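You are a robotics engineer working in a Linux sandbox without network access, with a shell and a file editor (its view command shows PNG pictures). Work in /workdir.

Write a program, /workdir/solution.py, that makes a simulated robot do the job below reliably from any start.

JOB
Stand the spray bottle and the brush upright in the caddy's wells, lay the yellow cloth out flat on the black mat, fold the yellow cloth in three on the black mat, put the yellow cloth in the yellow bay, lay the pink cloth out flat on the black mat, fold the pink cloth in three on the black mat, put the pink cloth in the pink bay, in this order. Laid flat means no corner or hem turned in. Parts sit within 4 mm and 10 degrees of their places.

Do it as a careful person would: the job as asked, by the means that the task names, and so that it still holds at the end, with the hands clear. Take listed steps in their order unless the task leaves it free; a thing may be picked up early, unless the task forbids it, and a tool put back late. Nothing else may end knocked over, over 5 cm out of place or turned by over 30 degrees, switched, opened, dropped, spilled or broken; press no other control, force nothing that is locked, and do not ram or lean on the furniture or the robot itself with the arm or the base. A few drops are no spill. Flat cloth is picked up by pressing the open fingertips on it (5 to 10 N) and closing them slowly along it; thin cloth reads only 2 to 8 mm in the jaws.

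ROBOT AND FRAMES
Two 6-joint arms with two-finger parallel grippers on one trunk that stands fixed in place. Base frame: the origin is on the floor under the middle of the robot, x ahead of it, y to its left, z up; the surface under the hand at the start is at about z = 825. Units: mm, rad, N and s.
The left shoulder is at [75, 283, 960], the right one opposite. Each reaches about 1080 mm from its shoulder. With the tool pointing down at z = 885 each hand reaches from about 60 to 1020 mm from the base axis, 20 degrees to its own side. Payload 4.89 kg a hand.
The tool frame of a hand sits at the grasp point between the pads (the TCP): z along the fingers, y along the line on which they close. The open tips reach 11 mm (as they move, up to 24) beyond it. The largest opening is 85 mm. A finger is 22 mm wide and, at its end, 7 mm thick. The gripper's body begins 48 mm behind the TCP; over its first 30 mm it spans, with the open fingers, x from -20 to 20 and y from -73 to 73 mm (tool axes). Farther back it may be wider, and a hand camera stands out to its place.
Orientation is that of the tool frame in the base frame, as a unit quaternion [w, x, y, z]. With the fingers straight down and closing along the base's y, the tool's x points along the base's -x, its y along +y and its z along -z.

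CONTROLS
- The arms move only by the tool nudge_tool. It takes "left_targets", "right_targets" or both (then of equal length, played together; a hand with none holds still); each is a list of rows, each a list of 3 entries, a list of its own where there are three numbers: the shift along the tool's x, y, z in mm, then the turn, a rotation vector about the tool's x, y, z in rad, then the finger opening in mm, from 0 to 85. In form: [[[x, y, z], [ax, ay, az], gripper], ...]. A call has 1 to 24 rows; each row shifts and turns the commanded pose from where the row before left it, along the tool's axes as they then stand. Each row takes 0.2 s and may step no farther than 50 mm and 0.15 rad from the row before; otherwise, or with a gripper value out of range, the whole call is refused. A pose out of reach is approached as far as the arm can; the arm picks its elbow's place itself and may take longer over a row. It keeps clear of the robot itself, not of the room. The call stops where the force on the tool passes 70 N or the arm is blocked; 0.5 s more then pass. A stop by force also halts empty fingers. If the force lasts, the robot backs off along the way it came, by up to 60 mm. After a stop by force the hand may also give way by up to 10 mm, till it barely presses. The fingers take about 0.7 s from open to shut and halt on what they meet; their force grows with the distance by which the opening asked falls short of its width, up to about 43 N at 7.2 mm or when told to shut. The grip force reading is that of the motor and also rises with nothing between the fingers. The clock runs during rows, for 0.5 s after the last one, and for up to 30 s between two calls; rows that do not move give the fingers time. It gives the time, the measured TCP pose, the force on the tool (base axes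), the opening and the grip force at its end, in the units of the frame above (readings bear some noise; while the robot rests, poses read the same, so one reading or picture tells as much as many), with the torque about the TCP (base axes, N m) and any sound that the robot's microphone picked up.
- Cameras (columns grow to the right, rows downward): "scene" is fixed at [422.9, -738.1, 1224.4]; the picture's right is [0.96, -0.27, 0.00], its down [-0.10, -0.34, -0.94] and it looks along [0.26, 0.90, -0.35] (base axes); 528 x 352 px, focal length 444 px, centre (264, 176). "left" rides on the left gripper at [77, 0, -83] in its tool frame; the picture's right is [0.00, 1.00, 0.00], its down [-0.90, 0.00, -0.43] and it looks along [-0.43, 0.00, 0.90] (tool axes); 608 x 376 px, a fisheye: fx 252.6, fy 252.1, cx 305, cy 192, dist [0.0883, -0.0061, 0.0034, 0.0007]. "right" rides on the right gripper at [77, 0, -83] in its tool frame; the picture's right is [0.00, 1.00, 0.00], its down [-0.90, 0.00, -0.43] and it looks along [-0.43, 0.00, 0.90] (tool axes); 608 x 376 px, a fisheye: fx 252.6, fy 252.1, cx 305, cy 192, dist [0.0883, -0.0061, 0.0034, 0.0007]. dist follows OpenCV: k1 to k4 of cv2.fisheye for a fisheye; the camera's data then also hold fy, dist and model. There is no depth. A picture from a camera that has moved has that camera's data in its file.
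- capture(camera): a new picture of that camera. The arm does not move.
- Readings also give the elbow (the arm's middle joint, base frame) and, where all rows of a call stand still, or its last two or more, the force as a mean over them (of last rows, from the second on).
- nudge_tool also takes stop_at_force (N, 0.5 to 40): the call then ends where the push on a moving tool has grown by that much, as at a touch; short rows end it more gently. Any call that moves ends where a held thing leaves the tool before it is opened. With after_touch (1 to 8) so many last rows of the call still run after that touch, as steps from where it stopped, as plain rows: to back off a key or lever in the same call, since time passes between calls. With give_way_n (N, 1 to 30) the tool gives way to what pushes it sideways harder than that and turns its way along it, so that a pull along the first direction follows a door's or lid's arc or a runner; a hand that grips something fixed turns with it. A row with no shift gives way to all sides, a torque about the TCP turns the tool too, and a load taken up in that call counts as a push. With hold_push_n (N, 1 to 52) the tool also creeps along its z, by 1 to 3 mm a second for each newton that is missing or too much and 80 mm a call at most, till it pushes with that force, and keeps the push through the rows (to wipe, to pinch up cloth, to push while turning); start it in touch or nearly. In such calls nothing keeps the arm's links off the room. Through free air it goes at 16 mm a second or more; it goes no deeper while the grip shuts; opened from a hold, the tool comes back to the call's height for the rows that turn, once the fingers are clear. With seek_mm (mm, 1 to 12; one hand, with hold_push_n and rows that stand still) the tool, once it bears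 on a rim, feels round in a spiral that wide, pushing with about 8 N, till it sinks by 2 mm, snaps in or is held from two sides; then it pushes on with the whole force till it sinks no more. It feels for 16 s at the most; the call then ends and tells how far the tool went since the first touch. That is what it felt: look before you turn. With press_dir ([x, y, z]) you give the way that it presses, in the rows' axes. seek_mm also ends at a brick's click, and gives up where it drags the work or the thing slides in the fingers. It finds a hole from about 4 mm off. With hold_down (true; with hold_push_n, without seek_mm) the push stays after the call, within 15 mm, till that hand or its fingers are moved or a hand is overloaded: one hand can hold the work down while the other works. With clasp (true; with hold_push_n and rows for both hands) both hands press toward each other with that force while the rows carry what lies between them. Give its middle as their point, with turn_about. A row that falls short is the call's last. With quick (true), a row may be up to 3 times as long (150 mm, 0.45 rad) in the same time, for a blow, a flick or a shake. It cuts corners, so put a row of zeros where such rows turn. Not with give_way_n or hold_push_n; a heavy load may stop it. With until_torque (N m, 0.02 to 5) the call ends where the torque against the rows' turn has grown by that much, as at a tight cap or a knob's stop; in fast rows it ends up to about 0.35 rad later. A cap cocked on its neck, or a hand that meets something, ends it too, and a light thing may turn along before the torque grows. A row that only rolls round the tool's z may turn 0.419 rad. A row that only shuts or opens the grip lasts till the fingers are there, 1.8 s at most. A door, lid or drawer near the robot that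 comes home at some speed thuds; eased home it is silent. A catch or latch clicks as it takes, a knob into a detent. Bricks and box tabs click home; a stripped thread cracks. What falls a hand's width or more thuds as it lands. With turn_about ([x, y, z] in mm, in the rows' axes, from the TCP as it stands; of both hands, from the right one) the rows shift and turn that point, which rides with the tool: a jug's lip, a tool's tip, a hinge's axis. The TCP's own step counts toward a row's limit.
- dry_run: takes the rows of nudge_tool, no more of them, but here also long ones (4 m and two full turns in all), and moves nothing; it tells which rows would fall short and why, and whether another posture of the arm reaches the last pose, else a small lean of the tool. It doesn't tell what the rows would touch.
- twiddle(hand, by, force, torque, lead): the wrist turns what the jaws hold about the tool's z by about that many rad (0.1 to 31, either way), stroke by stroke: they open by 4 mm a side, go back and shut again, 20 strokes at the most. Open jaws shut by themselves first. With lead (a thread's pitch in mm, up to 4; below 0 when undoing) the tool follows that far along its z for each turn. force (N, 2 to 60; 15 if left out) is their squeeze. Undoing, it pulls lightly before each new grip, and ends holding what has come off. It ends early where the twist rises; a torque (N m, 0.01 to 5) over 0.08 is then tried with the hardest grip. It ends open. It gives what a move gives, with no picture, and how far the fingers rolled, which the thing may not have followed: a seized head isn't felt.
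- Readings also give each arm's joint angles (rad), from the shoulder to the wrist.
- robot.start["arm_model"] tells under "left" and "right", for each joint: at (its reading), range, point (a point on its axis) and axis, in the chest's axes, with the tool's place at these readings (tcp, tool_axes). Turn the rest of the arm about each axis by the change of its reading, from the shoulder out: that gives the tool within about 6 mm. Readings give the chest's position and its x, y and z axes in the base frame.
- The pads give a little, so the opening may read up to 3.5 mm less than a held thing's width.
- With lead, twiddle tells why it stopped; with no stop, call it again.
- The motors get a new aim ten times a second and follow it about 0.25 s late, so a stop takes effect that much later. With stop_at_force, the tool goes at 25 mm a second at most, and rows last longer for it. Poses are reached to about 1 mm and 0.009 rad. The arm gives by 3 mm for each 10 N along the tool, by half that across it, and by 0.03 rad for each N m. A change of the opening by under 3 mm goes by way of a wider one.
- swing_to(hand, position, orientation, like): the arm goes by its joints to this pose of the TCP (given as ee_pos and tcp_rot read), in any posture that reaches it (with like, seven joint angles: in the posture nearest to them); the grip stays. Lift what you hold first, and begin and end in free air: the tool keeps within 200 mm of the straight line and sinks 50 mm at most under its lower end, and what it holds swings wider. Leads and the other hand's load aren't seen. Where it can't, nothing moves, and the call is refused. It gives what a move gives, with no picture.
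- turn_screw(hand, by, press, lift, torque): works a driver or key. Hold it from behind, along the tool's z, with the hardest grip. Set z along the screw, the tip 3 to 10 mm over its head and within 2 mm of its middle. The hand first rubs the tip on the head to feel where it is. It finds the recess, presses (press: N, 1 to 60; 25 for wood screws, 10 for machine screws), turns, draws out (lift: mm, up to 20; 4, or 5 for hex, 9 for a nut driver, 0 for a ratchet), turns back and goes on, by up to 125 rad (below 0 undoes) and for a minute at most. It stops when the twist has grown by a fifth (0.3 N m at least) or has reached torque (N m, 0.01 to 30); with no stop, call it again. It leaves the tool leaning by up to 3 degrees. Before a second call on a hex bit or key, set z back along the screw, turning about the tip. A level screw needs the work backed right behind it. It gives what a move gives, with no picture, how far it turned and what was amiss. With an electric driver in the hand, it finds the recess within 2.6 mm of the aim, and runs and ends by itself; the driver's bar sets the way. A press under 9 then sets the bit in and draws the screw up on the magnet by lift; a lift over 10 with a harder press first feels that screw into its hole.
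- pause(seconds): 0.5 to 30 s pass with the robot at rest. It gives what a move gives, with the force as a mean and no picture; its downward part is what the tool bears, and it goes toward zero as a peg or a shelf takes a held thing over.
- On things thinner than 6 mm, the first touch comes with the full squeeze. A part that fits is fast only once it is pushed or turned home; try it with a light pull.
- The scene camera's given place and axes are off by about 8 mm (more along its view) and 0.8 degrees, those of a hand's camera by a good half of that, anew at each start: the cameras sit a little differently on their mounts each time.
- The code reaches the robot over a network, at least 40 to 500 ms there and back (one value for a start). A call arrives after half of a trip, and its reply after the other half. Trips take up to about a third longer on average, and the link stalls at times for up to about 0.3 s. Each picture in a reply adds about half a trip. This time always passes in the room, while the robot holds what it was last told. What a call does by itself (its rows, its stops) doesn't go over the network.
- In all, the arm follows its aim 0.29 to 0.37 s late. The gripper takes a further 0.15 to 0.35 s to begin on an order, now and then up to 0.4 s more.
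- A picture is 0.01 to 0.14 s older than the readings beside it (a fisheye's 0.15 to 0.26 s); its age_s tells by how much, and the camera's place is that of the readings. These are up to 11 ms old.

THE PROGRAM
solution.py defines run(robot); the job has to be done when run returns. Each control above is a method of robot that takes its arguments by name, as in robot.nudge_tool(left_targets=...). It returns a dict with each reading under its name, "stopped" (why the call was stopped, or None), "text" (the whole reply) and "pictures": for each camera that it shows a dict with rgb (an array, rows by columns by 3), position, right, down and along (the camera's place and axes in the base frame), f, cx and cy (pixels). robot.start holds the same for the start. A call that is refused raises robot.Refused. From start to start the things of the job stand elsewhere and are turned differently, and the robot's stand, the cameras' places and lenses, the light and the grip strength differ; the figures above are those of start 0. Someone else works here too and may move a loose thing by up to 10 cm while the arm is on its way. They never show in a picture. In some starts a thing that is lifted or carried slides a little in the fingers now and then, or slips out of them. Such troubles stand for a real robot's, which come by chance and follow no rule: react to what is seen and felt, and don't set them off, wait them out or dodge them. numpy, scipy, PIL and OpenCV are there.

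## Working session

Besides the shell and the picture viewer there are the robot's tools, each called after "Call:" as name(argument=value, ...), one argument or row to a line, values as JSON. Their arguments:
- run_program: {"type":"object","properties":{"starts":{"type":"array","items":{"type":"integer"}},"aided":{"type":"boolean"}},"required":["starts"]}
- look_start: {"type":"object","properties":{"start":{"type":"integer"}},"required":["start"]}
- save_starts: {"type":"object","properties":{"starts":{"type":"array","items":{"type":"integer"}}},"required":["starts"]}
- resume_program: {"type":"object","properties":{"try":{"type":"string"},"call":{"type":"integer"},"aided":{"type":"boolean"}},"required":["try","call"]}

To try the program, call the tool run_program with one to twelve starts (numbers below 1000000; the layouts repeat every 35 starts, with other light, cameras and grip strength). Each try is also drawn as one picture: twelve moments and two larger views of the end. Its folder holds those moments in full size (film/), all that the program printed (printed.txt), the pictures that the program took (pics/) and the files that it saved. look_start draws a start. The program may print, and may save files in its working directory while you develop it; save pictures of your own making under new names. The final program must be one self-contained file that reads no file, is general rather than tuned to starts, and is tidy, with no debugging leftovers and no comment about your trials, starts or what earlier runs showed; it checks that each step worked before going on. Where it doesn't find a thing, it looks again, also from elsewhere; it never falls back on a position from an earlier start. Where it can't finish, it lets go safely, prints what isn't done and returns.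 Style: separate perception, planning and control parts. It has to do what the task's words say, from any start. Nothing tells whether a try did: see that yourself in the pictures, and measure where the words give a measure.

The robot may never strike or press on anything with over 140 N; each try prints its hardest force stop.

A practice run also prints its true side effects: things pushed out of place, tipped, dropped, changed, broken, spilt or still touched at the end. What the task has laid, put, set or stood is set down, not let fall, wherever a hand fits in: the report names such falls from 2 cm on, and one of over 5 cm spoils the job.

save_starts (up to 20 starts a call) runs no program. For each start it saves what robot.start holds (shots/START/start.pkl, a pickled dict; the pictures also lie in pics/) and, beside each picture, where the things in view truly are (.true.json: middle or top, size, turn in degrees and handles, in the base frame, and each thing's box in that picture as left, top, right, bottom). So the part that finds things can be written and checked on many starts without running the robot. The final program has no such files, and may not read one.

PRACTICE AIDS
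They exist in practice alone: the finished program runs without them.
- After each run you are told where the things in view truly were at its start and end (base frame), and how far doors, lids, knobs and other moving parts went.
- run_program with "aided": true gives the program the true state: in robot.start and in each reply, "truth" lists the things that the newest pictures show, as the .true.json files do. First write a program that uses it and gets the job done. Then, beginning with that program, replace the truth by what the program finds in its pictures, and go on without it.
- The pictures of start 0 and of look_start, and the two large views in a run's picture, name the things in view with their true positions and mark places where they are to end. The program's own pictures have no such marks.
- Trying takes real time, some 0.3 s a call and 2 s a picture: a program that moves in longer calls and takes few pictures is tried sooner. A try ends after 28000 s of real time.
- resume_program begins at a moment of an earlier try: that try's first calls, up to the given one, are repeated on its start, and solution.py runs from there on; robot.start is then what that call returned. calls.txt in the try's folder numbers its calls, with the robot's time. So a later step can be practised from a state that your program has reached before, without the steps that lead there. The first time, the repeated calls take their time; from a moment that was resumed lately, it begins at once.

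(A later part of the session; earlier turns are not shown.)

```bash
cd /workdir && cat src/a_geometry.py src/b_camera.py src/d_cloth.py
```

```text
from collections import namedtuple

import cv2
import numpy as np
from scipy.ndimage import gaussian_filter1d, map_coordinates
from scipy.optimize import least_squares
from scipy.spatial.transform import Rotation

# ----------------------------------------------------------------------------
# Known sizes (mm) and shared geometry
# ----------------------------------------------------------------------------

LEFT, RIGHT = HANDS = ("left", "right")
OTHER = {LEFT: RIGHT, RIGHT: LEFT}
TABLE_Z = 825.0
MAT_SIDE, MAT_THICKNESS = 306.0, 2.0
CLOTH_SIDE = 246.0
CADDY_SIZE, CADDY_FLOOR, WALL_HEIGHT = np.array([244.0, 338.0]), 4.0, 28.0
BAYS = {"yellow": np.array([-60.0, 25.0]), "pink": np.array([60.0, 25.0])}      # in the caddy's frame
BAY_SIZE = np.array([114.0, 280.0])
TIP = 24.0                      # nearly shut fingertips reach this far beyond the TCP
OPEN = 85.0
UP = np.array([0.0, 0.0, 1.0])
U, V = np.eye(2)

deg = np.radians
UPRIGHT = np.zeros(2)

# The place of a hand's shut fingertips, the heading that its camera looks toward, its opening and
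# the lean of its fingers (a level vector: the way they point, as long as the angle). None: as before.
Pose = namedtuple("Pose", "p yaw grip lean", defaults=(None,) * 4)


class Failed(Exception):
    """A step that could not be done."""


def unit(v):
    v = np.asarray(v, float)
    return v / max(np.linalg.norm(v), 1e-9)


def norm(v):
    return np.linalg.norm(v, axis=-1)


def cross2(a, b):
    return a[..., 0] * b[..., 1] - a[..., 1] * b[..., 0]


def perp(v):
    return np.array([-v[1], v[0]])


def heading(v):
    return np.arctan2(v[1], v[0])


def direction(angle):
    return np.array([np.cos(angle), np.sin(angle)])


def turned(v, angle):
    return v * np.cos(angle) + perp(v) * np.sin(angle)


def wrap(angle, around=0.0, period=2 * np.pi):
    return around + (angle - around + period / 2) % period - period / 2


def spin(angle):
    return Rotation.from_euler("z", angle).as_matrix()


def tool_axes(pose):
    tilt = Rotation.from_rotvec([pose.lean[1], -pose.lean[0], 0.0]).as_matrix()
    return tilt @ spin(pose.yaw) @ np.diag([-1.0, 1.0, -1.0])


def tcp(pose):
    return pose.p - TIP * tool_axes(pose)[:, 2]


def yaw_and_lean(axes):
    lean = unit(axes[:2, 2]) * np.arccos(np.clip(-axes[2, 2], -1, 1))
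    level = Rotation.from_rotvec([lean[1], -lean[0], 0.0]).as_matrix().T @ axes
    return heading(-level[:, 0]), lean


def blend(a, b, t):
    return Pose(*(x + (y - x) * t for x, y in zip(a, b)))


class Frame:
    """A level frame: u and v lie along a surface, h is the height over it."""

    def __init__(self, origin, yaw):
        self.origin, self.yaw, self.axes = np.array(origin, float), yaw, spin(yaw)

    def world(self, uv, h=0.0):
        uv = np.asarray(uv, float)[..., :2]
        local = np.concatenate([uv, np.broadcast_to(h, uv.shape[:-1])[..., None]], -1)
        return self.origin + local @ self.axes.T

    def local(self, p):
        return (np.asarray(p, float) - self.origin) @ self.axes

    def along(self, uv):
        """A direction on the surface, in the base frame."""
        return self.axes[:, :2] @ uv


# ----------------------------------------------------------------------------
# Perception: cameras
# ----------------------------------------------------------------------------

class View:
    """A fisheye picture of a hand's camera with its projection."""

    def __init__(self, picture, hand, opening, mount_error=np.zeros(6)):
        self.rgb, self.hand, self.opening = np.asarray(picture["rgb"], np.uint8), hand, opening
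        self.focal = np.array([picture["f"], picture.get("fy", picture["f"])])
        self.centre = np.array([picture["cx"], picture["cy"]])
        self.dist = np.asarray(picture.get("dist", np.zeros(4)), float)
        self._given_place = np.array(picture["position"], float)
        self._given_axes = np.array([picture[k] for k in ("right", "down", "along")], float)
        self.correct(mount_error)

    def correct(self, mount_error):
        """Applies the camera's shift and turn on its mount, both in its own axes."""
        self.place = self._given_place + mount_error[:3] @ self._given_axes
        self.axes = Rotation.from_rotvec(mount_error[3:]).as_matrix().T @ self._given_axes

    def _bend(self, angle):
        return 1 + sum(k * angle ** (2 * i + 2) for i, k in enumerate(self.dist))

    def project(self, points):
        q = (np.asarray(points, float) - self.place) @ self.axes.T
        radius = np.maximum(np.hypot(q[..., 0], q[..., 1]), 1e-9)
        angle = np.arctan2(radius, q[..., 2])
        return q[..., :2] * (angle * self._bend(angle) / radius)[..., None] * self.focal + self.centre

    def ray(self, pixels):
        m = (np.asarray(pixels, float) - self.centre) / self.focal
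        bent = np.maximum(norm(m), 1e-9)
        angle = bent
        for _ in range(12):
            angle = bent / self._bend(angle)
        sideways = m * (np.sin(angle) / bent)[..., None]
        return np.concatenate([sideways, np.cos(angle)[..., None]], -1) @ self.axes

    def on_plane(self, pixels, z):
        ray = self.ray(pixels)
        return self.place + ray * (z - self.place[2]) / ray[..., 2:]

    def sees(self, pixels):
        """Whether pixels lie in the picture and clear of the hand's own fingers."""
        x, y = pixels[..., 0], pixels[..., 1]
        height, width = self.rgb.shape[:2]
        m = (pixels - self.centre) / self.focal
        inside = (x > 2) & (x < width - 3) & (y > 2) & (y < height - 3) & (norm(m) < 1.18)
        side, below = np.abs(m[..., 0]), m[..., 1] - 0.10
        gap = self.opening / 250.0
        finger = (below > 0) & (side > gap - 0.09) & (side < gap + 0.2 + 1.35 * below)
        return inside & ~finger & (below < 0.52)

    def sample(self, points, image):
        """The image's values where the points show, and whether they do."""
        pixels = self.project(points)
        values = map_coordinates(image, [pixels[..., 1], pixels[..., 0]], order=1, mode="nearest")
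        return values, self.sees(pixels)

    def grey(self):
        return cv2.cvtColor(self.rgb, cv2.COLOR_RGB2GRAY).astype(np.float32)

    def from_above(self, frame, grid, h=0.0):
        """The picture redrawn on a grid of a level plane, and where that is valid."""
        pixels = self.project(frame.world(grid, h)).astype(np.float32)
        return cv2.remap(self.rgb, pixels[..., 0], pixels[..., 1], cv2.INTER_CUBIC), self.sees(pixels)


def square_grid(centre, half, step):
    """Points of a square, as a picture seen from above: u to the right, v upward."""
    ticks = np.arange(-half + step / 2, half, step)
    return np.stack(np.meshgrid(centre[0] + ticks, centre[1] - ticks), -1)


def rectangle_rim(size, spacing, margin):
    """Points along a rectangle's sides, their outward normals and the sides' distances."""
    points, normals = [], []
    for k in range(4):
        normal = np.round(direction(k * np.pi / 2))
        out, along = size[k % 2] / 2, size[1 - k % 2] / 2 - margin
        for t in np.arange(-along, along + 1e-6, spacing):
            points.append(normal * out + perp(normal) * t)
            normals.append(normal)
    return np.array(points), np.array(normals)


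def find_edges(view, image, frame, points, normals, reach, least, h=0.0):
    """Pixels near the points where the image rises most along the normals, and which were found."""
    step = 0.25
    offsets = np.arange(-reach - 2, reach + 2 + step / 2, step)
    profile, seen = view.sample(frame.world(points[:, None] + normals[:, None] * offsets[:, None], h), image)
    slope = gaussian_filter1d(profile, 3, axis=1, order=1, mode="nearest")
    best = np.clip(np.argmax(slope[:, 8:-8], 1) + 8, 8, len(offsets) - 9)
    window = best[:, None] + np.arange(-8, 9)
    rows = np.arange(len(points))[:, None]
    weight = np.maximum(slope[rows, window] - 0.5 * slope[rows, best[:, None]], 0) + 1e-9
    found = (offsets[window] * weight).sum(1) / weight.sum(1)
    rise = profile[rows, window][:, -1] - profile[rows, window][:, 0]
    good = seen.all(1) & (rise > least) & (np.abs(found) < reach - step)
    return view.project(frame.world(points + normals * found[:, None], h)), good


# ----------------------------------------------------------------------------
# Perception: the mat, and the cameras' mounts measured on it
# ----------------------------------------------------------------------------

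def find_mat(views):
    """The frame of the dark square with a bright rim, roughly; None if there is none."""
    step, best = 4.0, (0.0, None)
    grid = square_grid((0, 0), 520, step)
    inner, outer = (int(round(s / step)) | 1 for s in (MAT_SIDE - 10, MAT_SIDE + 26))
    for yaw in deg(np.arange(-90, 0, 3.0)):
        frame = Frame([600, 0, TABLE_Z + MAT_THICKNESS], yaw)
        dark, bright, count = np.zeros((3,) + grid.shape[:2], np.float32)
        for view in views:
            rgb, seen = view.from_above(frame, grid)
            white = np.percentile(view.grey(), 85)
            value, spread = rgb.max(-1), np.ptp(rgb, axis=-1)
            dark += seen & (value < 0.6 * white) & (value > 0.08 * white) & (spread < 0.2 * white)
            bright += seen & (rgb.min(-1) > 0.6 * white)
            count += seen
        dark, bright = dark / np.maximum(count, 1), bright / np.maximum(count, 1)
        total = lambda image, size: cv2.boxFilter(image, -1, (size, size), normalize=False)
        rim = (total(bright, outer) - total(bright, inner + 4)) / (outer ** 2 - (inner + 4) ** 2)
        score = total(dark - bright, inner) / inner ** 2 + 0.5 * rim
        index = np.unravel_index(np.argmax(score), score.shape)
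        if score[index] > best[0]:
            best = (score[index], Frame(frame.world(grid[index]), yaw))
    return best[1] if best[0] > 0.85 else None


def fit_mounts(views, mat):
    """Fits the mat's place and both cameras' mount errors to the mat's edges in the views.

    Returns the mat's frame, the mount errors by hand and the edges' scatter in mm.
    """
    points, normals = rectangle_rim((MAT_SIDE, MAT_SIDE), 6.0, 12.0)
    images = [np.sqrt(view.grey()) for view in views]
    spread = np.r_[[4.0] * 3, [0.008] * 3]

    def unpack(x):
        mounts = {LEFT: x[4:10] * spread, RIGHT: x[10:16] * spread}
        for view in views:
            view.correct(mounts[view.hand])
        return Frame([x[0], x[1], mat.origin[2]], x[2] / 100), mounts

    def misses(x, edges):
        frame, _ = unpack(x)
        parts = []
        for view, (pixels, good) in zip(views, edges):
            at = view.on_plane(pixels[good], frame.origin[2])
            miss = (frame.local(at)[:, :2] * normals[good]).sum(1) - MAT_SIDE / 2
            scale = norm(at - view.place) ** 2 / (view.place[2] - frame.origin[2]) / 250
            parts.append(miss / scale - x[3])
        return np.concatenate(parts)

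    x = np.r_[mat.origin[:2], mat.yaw * 100, np.zeros(13)]
    for reach in (16.0, 6.0, 3.0, 2.0):
        frame, _ = unpack(x)
        edges = [find_edges(v, image, frame, points, normals, reach, 1.5) for v, image in zip(views, images)]
        x = least_squares(lambda x: np.r_[misses(x, edges), x[3], 0.3 * x[4:]], x,
                          loss="cauchy", f_scale=reach / 4).x
    left_over = misses(x, edges)
    frame, mounts = unpack(x)
    return frame, mounts, (np.median(np.abs(left_over)) if len(left_over) > 200 else np.inf)


# ----------------------------------------------------------------------------
# Perception: cloth
# ----------------------------------------------------------------------------

Dye = namedtuple("Dye", "hues saturation weights")
DYES = {"yellow": Dye((17, 35), 110, (0.5, 0.5, -1.0)), "pink": Dye((150, 179), 55, (1.0, -1.0, 0.0))}

# A point of the rim that sticks out; trust (0 to 1) tells how much it looks like a cut corner,
# and bends how crooked the rim is after and before it.
Corner = namedtuple("Corner", "at inward trust bends", defaults=((0.0, 0.0),))


def colour_mask(rgb, colour):
    """Where the colour shows, out to half its strength at a blurred edge."""
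    dye = DYES[colour]
    hue, saturation, value = cv2.split(cv2.cvtColor(rgb, cv2.COLOR_RGB2HSV))
    strength = cv2.GaussianBlur(rgb.astype(np.float32) @ np.float32(dye.weights), (0, 0), 1.0)
    right_hue = (hue > dye.hues[0]) & (hue < dye.hues[1]) & (value > 25)
    pure = cv2.morphologyEx((right_hue & (saturation > dye.saturation)).astype(np.uint8), cv2.MORPH_OPEN, disc(1))
    if not pure.any():
        return pure > 0
    core = cv2.erode(cv2.morphologyEx(pure, cv2.MORPH_CLOSE, disc(3)), disc(8))
    full = cv2.dilate(strength * pure, disc(7))
    rim = (cv2.dilate(pure, disc(4)) > 0) & (strength > 0.5 * full) & (strength > 0.25 * np.median(strength[pure > 0]))
    return rim | (core > 0)


def disc(radius):
    return cv2.getStructuringElement(cv2.MORPH_ELLIPSE, (2 * radius + 1,) * 2)


def fit_line(points):
    """Middle, direction (first to last point) and scatter of points along a line."""
    middle = points.mean(0)
    along = np.linalg.svd(points - middle, full_matrices=False)[2][0]
    along = along * np.sign(along @ (points[-1] - points[0]))
    return middle, along, cross2(points - middle, along).std()


class Outline:
    """The rim of a cloth seen from above: points a millimetre apart, anticlockwise."""

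    def __init__(self, points, hidden):
        self.points, self.hidden = points, hidden
        twice = cross2(points, np.roll(points, -1, 0))
        self.area = twice.sum() / 2
        self.centre = ((points + np.roll(points, -1, 0)) * twice[:, None]).sum(0) / (3 * twice.sum())
        self.corners = self._corners()

    def rim_point(self, i):
        p, n = self.points, len(self.points)
        return Corner(p[i], unit(perp(p[(i + 15) % n] - p[i - 15])), 0.0)

    def _corners(self):
        p, n = self.points, len(self.points)
        before, after = p - np.roll(p, 9, 0), np.roll(p, -9, 0) - p
        turn = np.arctan2(cross2(before, after), (before * after).sum(1))
        corners = []
        for i in np.flatnonzero(turn > deg(25)):
            near = np.arange(i - 12, i + 13) % n
            if turn[i] == turn[near].max() and not self.hidden[near].any():
                inward = unit(perp(unit(p[(i + 20) % n] - p[(i + 3) % n]) + unit(p[i - 3] - p[i - 20])))
                bends = [fit_line(p[(i + s * np.arange(4, 60)) % n])[2] for s in (1, -1)]
                corners.append(Corner(p[i], inward, (self._squareness(i, 18) + self._squareness(i, 40)) / 2, bends))
        return corners

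    def _squareness(self, i, leg):
        """How well two straight hems of this length meet in a sharp right angle at point i."""
        p, n = self.points, len(self.points)
        (m0, d0, e0), (m1, d1, e1) = (fit_line(p[(i + s * np.arange(4, leg)) % n]) for s in (-1, 1))
        if abs(cross2(d0, d1)) < 0.3:
            return 0.0
        meet = m0 + d0 * cross2(m1 - m0, d1) / cross2(d0, d1)
        angle = np.arccos(np.clip(d0 @ d1, -1, 1))
        rounding = max(norm(p[np.arange(i - 8, i + 9) % n] - meet).min() - 1.5, 0)
        return np.exp(-((angle - np.pi / 2) / deg(20)) ** 2 - (rounding / 2.5) ** 2 - ((e0 + e1) * 15 / leg) ** 2)


def find_cloth(view, frame, colour, allowed, centre=(0, 0), half=270, h=1.0):
    """The outline of the largest patch of the colour within allowed(u, v); None if there is none."""
    step = 0.5
    grid = square_grid(centre, half, step)
    rgb, seen = view.from_above(frame, grid, h)
    seen &= allowed(grid[..., 0], grid[..., 1])
    mask = colour_mask(rgb * seen[..., None], colour).astype(np.uint8)
    rims = cv2.findContours(mask, cv2.RETR_EXTERNAL, cv2.CHAIN_APPROX_NONE)[0]
    rim = max(rims, key=cv2.contourArea, default=None)
    if rim is None or cv2.contourArea(rim) * step ** 2 < 1500:
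        return None
    cols, rows = rim[:, 0].T
    unseen = cv2.dilate(np.pad(~seen, 1, constant_values=True).astype(np.uint8), disc(3))[1:-1, 1:-1]
    points = gaussian_filter1d(grid[rows, cols], 1.5, axis=0, mode="wrap")
    length = np.r_[0, np.cumsum(norm(np.diff(points, axis=0)))]
    even = np.arange(0, length[-1], 1.0)
    hidden = np.interp(even, length, unseen[rows, cols]) > 0
    outline = Outline(np.stack([np.interp(even, length, points[:, k]) for k in (0, 1)], 1), hidden)
    DEBUG_outline(rgb, grid, outline)
    return outline


class Box:
    """The rectangle that most of an outline follows; its axes a and b are those nearest u and v."""

    def __init__(self, outline):
        p = outline.points[~outline.hidden]
        along = np.roll(p, -8, 0) - np.roll(p, 8, 0)
        headings = np.arctan2(along[:, 1], along[:, 0])
        angle = np.angle(np.exp(4j * headings).sum()) / 4
        for width in deg([20, 10, 5]):
            off = wrap(headings - angle, 0, np.pi / 2)
            angle += np.average(off, weights=np.exp(-(off / width) ** 2) + 1e-9)
        self.angle, self.axes = angle, np.array([direction(angle), perp(direction(angle))])
        limits = np.zeros((2, 2))
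        for k, axis in enumerate(self.axes):
            for side, sign in enumerate((-1, 1)):
                facing = np.abs(wrap(headings - heading(perp(sign * axis)))) < deg(20)
                reach = (p[facing] if facing.sum() > 15 else p) @ axis * sign
                limits[k, side] = sign * np.percentile(reach, 65 if facing.sum() > 15 else 100)
        self.size = limits[:, 1] - limits[:, 0]
        self.centre = limits.mean(1) @ self.axes
        self.outline = outline

    def point(self, ab):
        return self.centre + np.asarray(ab, float) @ self.axes

    def corner(self, signs):
        return self.point(np.asarray(signs) * self.size / 2)

    def inward(self, signs):
        return unit(-np.asarray(signs, float) @ self.axes)

    def missing(self, signs):
        """How far the cloth stays short of a corner of the box, along the diagonal."""
        return ((self.outline.points - self.corner(signs)) @ self.inward(signs)).min()

    def tip(self, signs):
        """The cloth's own corner nearest to one of the box; its trust is nil if the rim is blunt there."""
        near = [c for c in self.outline.corners if norm(c.at - self.corner(signs)) < 60]
        blunt = Corner(self.corner(signs) + self.missing(signs) * self.inward(signs), self.inward(signs), 0.0)
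        return max(near + [blunt], key=lambda corner: corner.trust)

    def misfit(self):
        """How far the outline strays from the box at most."""
        outside = np.abs((self.outline.points - self.centre) @ self.axes.T) - self.size / 2
        return np.abs(outside.max(1)).max()

    def hem_point(self, side, along):
        """The point of the rim on one side along a, at a given place along b."""
        local = (self.outline.points - self.centre) @ self.axes.T
        return self.point((side * np.median(np.abs(local[(local[:, 0] * side > 0) & (np.abs(local[:, 1] - along) < 8), 0])), along))

    def spread(self):
        """Whether the cloth lies open, though perhaps rumpled."""
        return self.outline.area > 0.87 * CLOTH_SIDE ** 2 and np.abs(self.size - CLOTH_SIDE).max() < 28

    def turned_in(self):
        return min(self.tip(signs).trust for signs in BOX_CORNERS) < 0.3

    def flat(self):
        """Whether the cloth lies on the mat at its full size, with straight hems and four sharp corners."""
        return (self.outline.area > 0.97 * CLOTH_SIDE ** 2 and np.abs(self.size - CLOTH_SIDE).max() < 6
                and self.misfit() < 6 and min(self.tip(signs).trust for signs in BOX_CORNERS) > 0.55
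                and np.abs(self.outline.points).max() < MAT_SIDE / 2 - 4 and abs(self.angle) < deg(8))


BOX_CORNERS = ((-1, -1), (1, -1), (1, 1), (-1, 1))
```

```bash
cd /workdir && cat src/e_arms.py src/f_grips.py src/g_control.py
```

```text
# ----------------------------------------------------------------------------
# Planning: what the arms can reach
# ----------------------------------------------------------------------------

SHOULDER = {LEFT: np.array([60.0, 420.0, 960.0]), RIGHT: np.array([60.0, -420.0, 960.0])}
SIDE = {LEFT: 1.0, RIGHT: -1.0}
ARM_LENGTH, WRIST_OFFSET, WRIST_LINK, HAND_LENGTH = 788.0, 127.0, 100.0, 266.0
ROLL_RANGE = deg(160)


def arm_heading(hand, p):
    """Heading of the arm's plane with the hand at p: the middle of the wrist's roll."""
    out = (p - SHOULDER[hand])[:2]
    return heading(out) + SIDE[hand] * np.arcsin(min(WRIST_OFFSET / norm(out), 1))


def outward(hand, p):
    return unit((p - SHOULDER[hand])[:2])


def wrist(hand, p, lean):
    """Where the wrist's two outer joints meet, and the forearm's end."""
    along = tool_axes(Pose(p, 0.0, OPEN, lean))[:, 2]
    last = p - HAND_LENGTH * along
    across = np.cross(UP, np.r_[direction(arm_heading(hand, last)), 0.0])
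    middle = last - WRIST_LINK * unit(np.cross(along, across))
    return middle, middle + SIDE[hand] * WRIST_OFFSET * across


def reaches(hand, p, lean=UPRIGHT):
    return norm(wrist(hand, p, lean)[1] - SHOULDER[hand]) <= ARM_LENGTH


def lean_to_reach(hand, p, toward=None, start=UPRIGHT):
    """The least further lean, outward or along a given way, that brings p within reach."""
    toward = outward(hand, p) if toward is None else toward
    for angle in deg(np.arange(0, 52, 2.0)):
        if reaches(hand, p, start + angle * toward):
            break
    return start + angle * toward


def within_reach(hand, pose):
    """The pose, leaning outward if the arm needs that to get there."""
    return pose if reaches(hand, pose.p, pose.lean) else pose._replace(lean=lean_to_reach(hand, pose.p))


def in_roll_range(hand, p, yaw):
    return abs(yaw - arm_heading(hand, p)) <= ROLL_RANGE


def tip_rise(opening):
    """How far open fingertips stay short of shut ones."""
    return np.interp(opening, [0, 20, 40, 60, 85], [0.0, -0.2, 1.2, 5.0, 13.0])


def hand_balls(hand, pose):
    """Balls that enclose a hand with its camera and wrist: centres and radii."""
    half = pose.grip / 2
    fingers = ((half + 4, 10, 13), (half + 10, -15, 16), (half / 2 + 30, -40, 20), (half / 4 + 42, -68, 21))
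    balls = np.array([(0, s * y, z, r) for s in (-1, 1) for y, z, r in fingers]
                     + [(0, 0, -100, 42), (0, 0, -150, 44), (0, 0, -200, 44), (0, 0, -250, 48),
                        (84, 0, -92, 30), (60, 0, -125, 28), (-52, 0, -150, 26)], float)
    middle, forearm = wrist(hand, pose.p, pose.lean)
    links = [middle, (middle + forearm) / 2, forearm]
    return np.r_[tcp(pose) + balls[:, :3] @ tool_axes(pose).T, links], np.r_[balls[:, 3], 55, 55, 58]


def gap_between(left, right):
    (a, ra), (b, rb) = hand_balls(LEFT, left), hand_balls(RIGHT, right)
    return (norm(a[:, None] - b) - ra[:, None] - rb).min()


class Obstacles:
    """The table, the caddy as a block, and upright things as posts (foot, radius, height)."""

    def __init__(self, caddy):
        self.caddy, self.posts = caddy, {}

    def room(self, hand, pose):
        """How far a hand stays off them; its fingertips may touch the table."""
        centres, radii = hand_balls(hand, pose)
        local = self.caddy.local(centres)
        outside = np.c_[np.abs(local[:, :2]) - CADDY_SIZE / 2, local[:, 2] - WALL_HEIGHT]
        gaps = [(centres[:, 2] - TABLE_Z - radii)[radii > 16], norm(np.maximum(outside, 0)) - radii]
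        for foot, radius, height in self.posts.values():
            outside = np.c_[norm((centres - foot)[:, :2]) - radius, centres[:, 2] - foot[2] - height]
            gaps.append(norm(np.maximum(outside, 0)) - radii)
        return np.concatenate(gaps).min()


# ----------------------------------------------------------------------------
# Planning: where and how to pinch cloth (places and directions in the mat's frame)
# ----------------------------------------------------------------------------

CORNER_OPENING, CORNER_LIP, CORNER_MARGIN = 34.0, 7.0, 17.0
SURE = 0.58                     # trust from which a tip counts as a cut corner
LEAST_GAP, LEAST_ROOM = 8.0, 6.0

# A pinch: its middle, the way from the outer finger to the inner one, the hand's yaw and lean,
# the opening that it starts with, the trust that it takes a corner, and that corner's bisector.
Pinch = namedtuple("Pinch", "at inward yaw lean opening trust bisector")

# A lane to lay cloth in: the way it is drawn, the left hand's side, and where the drawing starts.
Lane = namedtuple("Lane", "drag left start")
LANES = {1: Lane(V, -U, -150.0), -1: Lane(-U, V, -145.0)}

# How to lay a hem: the lane and, for each hand, its pinch, its turn on the way and the place where it ends.
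Lay = namedtuple("Lay", "lane pinches turns ends")


def pair_merit(a, b, distance):
    """How likely two tips with these trusts are to be the ends of one hem."""
    return a * b * np.interp(distance, [150, 190, 262, 290], [0, 1, 1, 0])


def from_tip(pinch):
    """The way from a corner's tip to the shut jaws, with the cloth laid flat."""
    aside = np.sqrt(2) * pinch.bisector - pinch.inward
    return (CORNER_LIP + CORNER_OPENING) * pinch.inward + CORNER_MARGIN * aside


class Planner:
    """Chooses poses on the mat that the arms reach and that keep clear of things and of each other."""

    def __init__(self, mat, obstacles):
        self.mat, self.obstacles = mat, obstacles

    def pose(self, pinch, h=0.0):
        """The pose with a pinch's open fingertips h over the mat."""
        rise = 11 * np.sin(norm(pinch.lean)) - tip_rise(pinch.opening)
        return Pose(self.mat.world(pinch.at, h + rise), pinch.yaw, pinch.opening, pinch.lean)

    def pinches(self, hand, rim, inset, opening, may_lean=False):
        """The pinches that close square to the rim at a point, the least rolled first."""
        at = rim.at + inset * rim.inward
        above = self.mat.world(at, 60.0)
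        across = self.mat.along(perp(rim.inward))[:2]
        lean = lean_to_reach(hand, above, across * np.sign(across @ outward(hand, above)))
        if norm(lean) > (deg(32) if may_lean else 0):
            return []
        yaws = self.mat.yaw + heading(rim.inward) + np.pi * (np.arange(-3, 3) + 0.5)
        options = [Pinch(at, rim.inward, yaw, lean, opening, rim.trust, rim.inward)
                   for yaw in sorted(yaws, key=lambda yaw: abs(yaw - arm_heading(hand, above)))
                   if in_roll_range(hand, above, yaw)]
        return [p for p in options if self.obstacles.room(hand, self.pose(p)) > LEAST_ROOM]

    def corner_pinches(self, hand, corner, may_lean=False):
        """The pinches that close along either hem of a corner, as cloth pleats best that way."""
        options = []
        for side, bend in zip((-1, 1), corner.bends):
            along, aside = turned(corner.inward, side * deg(45)), turned(corner.inward, -side * deg(45))
            rim = Corner(corner.at + CORNER_MARGIN * aside, along, corner.trust - 0.02 * min(bend, 4))
            options += [pinch._replace(bisector=corner.inward) for pinch in
                        self.pinches(hand, rim, CORNER_LIP + CORNER_OPENING / 2, CORNER_OPENING, may_lean)]
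        return options

    def single(self, outline, rng):
        """The left hand's pinch that most likely takes a corner; None if it reaches no rim."""
        options = []
        for corner in outline.corners:
            options += self.corner_pinches(LEFT, corner, True) if corner.trust > 0.25 else []
        rims = [outline.rim_point(i) for i in range(0, len(outline.points), 30) if not outline.hidden[i]]
        for rim in outline.corners + rims:
            options += self.pinches(LEFT, rim._replace(trust=0.0), 30.0, 40.0, True)

        def merit(pinch):
            return (pinch.trust + norm(pinch.at - outline.centre) / 600 - norm(pinch.lean) / 3
                    - self.trail_turn(pinch)[1] + rng.uniform(0, 0.04))
        return max(options, key=merit, default=None)

    def trail_turn(self, pinch, offset=0.0):
        """The left hand's turn that lets the cloth trail behind its corner, and its cost."""
        best = heading(-V) - heading(pinch.bisector) + offset
        turns = [(wrap(best) + k * np.pi, 0.3 * (k % 2)) for k in range(-2, 3)]
        return min(((turn, cost + 0.02 * abs(turn)) for turn, cost in turns
                    if all(in_roll_range(LEFT, self.mat.world((0, v)), pinch.yaw + turn) for v in (-110, 250))),
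                   key=lambda option: option[1])

    def hem(self, outline, rng):
        """The lay that starts with pinching two sure corners of one hem; None if there is none."""
        sure = [corner for corner in outline.corners if corner.trust > SURE]
        pairs = [(pair_merit(a.trust, b.trust, norm(a.at - b.at)) * rng.uniform(0.85, 1.15), a, b)
                 for a in sure for b in sure]
        for merit, a, b in sorted(pairs, key=lambda pair: -pair[0]):
            lay = merit > 0.25 and self.lay(self.corner_pinches(LEFT, a), self.corner_pinches(RIGHT, b))
            if lay:
                return lay
        return None

    def second(self, outline, held):
        """The lay that starts with the right hand taking the next corner to the left hand's."""
        tip = held.at - from_tip(held)
        merits = [(pair_merit(1.0, corner.trust, norm(corner.at - tip)), corner) for corner in outline.corners]
        for merit, corner in sorted(merits, key=lambda option: -option[0]):
            toward = self.mat.along(unit(corner.at - held.at))[:2]
            leaning = [held._replace(lean=angle * toward) for angle in deg([0, 14, 28])]
            lay = merit > SURE and self.lay(leaning, self.corner_pinches(RIGHT, corner))
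            if lay:
                return lay
        return None

    def lay(self, lefts, rights):
        """Chooses among each hand's pinches, and the lane that keeps the cloth's upper face up."""
        best = (-np.inf, None)
        for left in lefts:
            for right in rights:
                pinches, hem = {LEFT: left, RIGHT: right}, left.at - right.at
                lane = LANES[1 if cross2(hem, left.bisector + right.bisector) > 0 else -1]
                swing = wrap(heading(lane.left) - heading(hem))
                corners = {h: SIDE[h] * lane.left + lane.drag for h in HANDS}
                turns = {h: wrap(heading(-corners[h]) - heading(pinches[h].bisector), swing) for h in HANDS}
                ends = {h: corners[h] * CLOTH_SIDE / 2 + turned(from_tip(pinches[h]), turns[h]) for h in HANDS}
                places = {h: [self.mat.world(ends[h] - t * lane.drag) for t in (240, 0)] for h in HANDS}
                if abs(wrap(self.mat.yaw + heading(hem) - np.pi / 2)) > deg(100) or not all(
                        in_roll_range(h, p, pinches[h].yaw + turns[h]) for h in HANDS for p in places[h]):
                    continue
                gaps = [gap_between(self.pose(left), self.pose(right, h)) for h in (0.0, 40.0)]
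                for t in (0.0, 0.33, 0.67, 1.0):
                    gaps.append(gap_between(*(Pose(places[h][1], pinches[h].yaw + swing * (1 - t) + turns[h] * t,
                                                   0.0, UPRIGHT) for h in HANDS)))
                rolled = sum(abs(pinches[h].yaw - arm_heading(h, places[h][1])) for h in HANDS)
                along_hem = sum(abs(turned(pinches[h].inward, turns[h]) @ lane.left) for h in HANDS)
                merit = min(min(gaps), 20.0) - rolled - 30 * norm(left.lean) + ALONG_HEM * along_hem
                if min(gaps) > LEAST_GAP and merit > best[0]:
                    best = (merit, Lay(lane, pinches, turns, ends))
        return best[1]

    def pair(self, corners, inset, opening):
        """A pinch for each hand at its own place on the rim, with the most room between the hands."""
        options = [{LEFT: left, RIGHT: right} for left in self.pinches(LEFT, corners[LEFT], inset, opening)
                   for right in self.pinches(RIGHT, corners[RIGHT], inset, opening)]
        if not options:
            raise Failed("the cloth lies out of reach")
        return max(options, key=lambda o: min(gap_between(self.pose(o[LEFT]), self.pose(o[RIGHT])), 60.0))

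    def view(self, hand, centre, looks, yaw):
        """A pose from which a hand's camera sees the table round a place, looking along one of these ways."""
        height, ahead = (231.0, 45.0) if hand == RIGHT else (180.0, -10.0)
        poses = [Pose(self.mat.world(centre + ahead * look, height), self.mat.yaw + heading(look) + k * 2 * np.pi,
                      OPEN, UPRIGHT) for look in looks for k in (-1, 0, 1)]
        pose = min((p for p in poses if in_roll_range(hand, p.p, p.yaw)), key=lambda p: abs(p.yaw - yaw))
        while not reaches(hand, pose.p):
            pose = pose._replace(p=pose.p - np.r_[10 * outward(hand, pose.p), 0.0])
        return pose

    def free_yaw(self, hand, places, yaw):
        """The yaw nearest to the given one at which shut fingers stand freely on these places."""
        def merit(turn):
            poses = [Pose(self.mat.world(at), yaw + turn, 0.0, UPRIGHT) for at in places]
            allowed = all(in_roll_range(hand, pose.p, pose.yaw) for pose in poses)
            return allowed, min(15.0, *(self.obstacles.room(hand, pose) for pose in poses)), -abs(turn)
        return yaw + max(deg(np.arange(-180, 181, 20.0)), key=merit)


def square_for(box):
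    """The flat cloth's place nearest to a box that lies well within the mat: middle and axes."""
    angle = np.clip(box.angle, -deg(5), deg(5))
    play = MAT_SIDE / 2 - 10 - CLOTH_SIDE / 2 * (np.cos(angle) + abs(np.sin(angle)))
    return np.clip(box.centre, -play, play), np.array([direction(angle), perp(direction(angle))])


def smoothing_moves(box):
    """Which two corners to draw where: by hand, the place to press and its shift."""
    centre, axes = square_for(box)
    moves = {}
    for signs in BOX_CORNERS:
        tip, goal = box.tip(signs), centre + np.array(signs) * CLOTH_SIDE / 2 @ axes
        sharp = tip.trust > 0.3
        moves[signs] = (tip.at + (20 if sharp else 38) * box.inward(signs),
                        goal - (tip.at if sharp else box.corner(signs)))
    pull = {signs: -shift @ box.inward(signs) for signs, (_, shift) in moves.items()}
    if norm(centre - box.centre) > 16:
        pair = sorted(BOX_CORNERS, key=pull.get)[2:]
    else:
        pair = max((BOX_CORNERS[::2], BOX_CORNERS[1::2]), key=lambda pair: sum(norm(moves[s][1]) + pull[s] for s in pair))
    right, left = sorted(pair, key=lambda signs: 1.1 * signs[1] - signs[0])
    return {LEFT: moves[left], RIGHT: moves[right]}


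# ----------------------------------------------------------------------------
# Control: the two hands
# ----------------------------------------------------------------------------

MAX_ROWS, ROW_TURN = 24, 0.145
GIVE = 0.3                      # mm that the arm yields along the tool for each newton


class Hands:
    """Moves the hands to poses in the base frame and keeps the latest readings."""

    def __init__(self, robot):
        self.robot, self.reading = robot, robot.start
        self.aim = {h: self._measured(h, min(self.width(h), OPEN)) for h in HANDS}
        self.mount_error = {h: np.zeros(6) for h in HANDS}

    def pos(self, hand):
        return np.array(self.reading[hand + "_ee_pos"], float) + TIP * self.axes(hand)[:, 2]

    def axes(self, hand):
        w, x, y, z = self.reading[hand + "_tcp_rot"]
        return Rotation.from_quat([x, y, z, w]).as_matrix()

    def width(self, hand):
        return float(self.reading[hand + "_gripper_width"])

    def force(self, hand):
        return np.array(self.reading[hand + "_ft_force"], float)

    def look(self, hand):
        picture = self.robot.capture(camera=hand)["pictures"][hand]
        return View(picture, hand, self.width(hand), self.mount_error[hand])

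    def move(self, goals, step=45.0, rest=0, **options):
        """Takes each hand through its poses, both in step. False if the move ended early."""
        return self.play(self.paths(goals, step, rest), **options)

    def paths(self, goals, step=45.0, rest=0):
        goals = {h: [g] if isinstance(g, Pose) else list(g) for h, g in goals.items()}
        at = {h: self.aim[h] for h in goals}
        paths = {h: [] for h in goals}
        for leg in range(max(len(g) for g in goals.values())):
            to = {h: Pose(*(old if new is None else new for old, new in zip(at[h], g[min(leg, len(g) - 1)])))
                  for h, g in goals.items()}
            rows = int(np.ceil(max(self._rows_needed(at[h], to[h], step) for h in goals)))
            for h in goals:
                paths[h] += [blend(at[h], to[h], k / rows)._replace(grip=to[h].grip) for k in range(1, rows + 1)]
            at = to
        return {h: path + path[-1:] * rest for h, path in paths.items()}

    def least_gap(self, paths):
        """How near the hands come to each other on these paths."""
        rows = len(next(iter(paths.values())))
        return min(gap_between(*(paths[h][k] if h in paths else self.aim[h] for h in HANDS)) for k in range(rows))

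    @staticmethod
    def _rows_needed(a, b, step):
        return max(norm(b.p - a.p) / step, np.hypot(b.yaw - a.yaw, norm(b.lean - a.lean)) / ROW_TURN, 1)

    def play(self, paths, **options):
        DEBUG_gap(self, paths)
        for first in range(0, len(next(iter(paths.values()))), MAX_ROWS):
            part = {h: path[first:first + MAX_ROWS] for h, path in paths.items()}
            rows = {h + "_targets": self._rows(h, path) for h, path in part.items()}
            self.reading = self.robot.nudge_tool(**rows, **options)
            arrived = [self._follow(h, path, options) for h, path in part.items()]
            if self.reading["stopped"] or not all(arrived):
                DEBUG_stop(self, part, arrived)
                return False
        return True

    def press(self, paths, push):
        """Plays paths while the hands keep pushing straight down."""
        options = {"hold_push_n": push}
        if len(paths) == 1:
            (hand,) = paths
            options["press_dir"] = (-UP @ tool_axes(self.aim[hand])).tolist()
        return self.play(paths, **options)

    def _rows(self, hand, path):
        rows, last = [], self.aim[hand]
        for pose in path:
            back = tool_axes(last).T
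            turn = Rotation.from_matrix(back @ tool_axes(pose)).as_rotvec()
            rows.append([(back @ (tcp(pose) - tcp(last))).tolist(), turn.tolist(), float(np.clip(pose.grip, 0, OPEN))])
            last = pose
        return rows

    def _measured(self, hand, grip):
        yaw, lean = yaw_and_lean(self.axes(hand))
        return Pose(self.pos(hand), wrap(yaw, arm_heading(hand, self.pos(hand))), grip, lean)

    def _follow(self, hand, path, options):
        """Keeps the aim in step with the robot's commanded pose. False if the hand fell short."""
        end = path[-1]
        here = self._measured(hand, end.grip)
        askew = Rotation.from_matrix(tool_axes(end).T @ self.axes(hand)).magnitude()
        pressed = "hold_push_n" in options
        arrived = (norm(end.p - here.p) < 15.0 or pressed) and askew < 0.06
        DEBUG_follow(self, hand, path, here, askew, options)
        if self.reading["stopped"] or not arrived:
            self.aim[hand] = end._replace(p=here.p) if askew < 0.02 else here
        elif pressed:
            self.aim[hand] = end._replace(p=here.p - GIVE * self.force(hand)[2] * UP)
        elif norm(self.force(hand)) < 4.0 and norm(end.p - here.p) > 1.5:
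            self.aim[hand] = end._replace(p=here.p)
        else:
            self.aim[hand] = end
        return arrived
```

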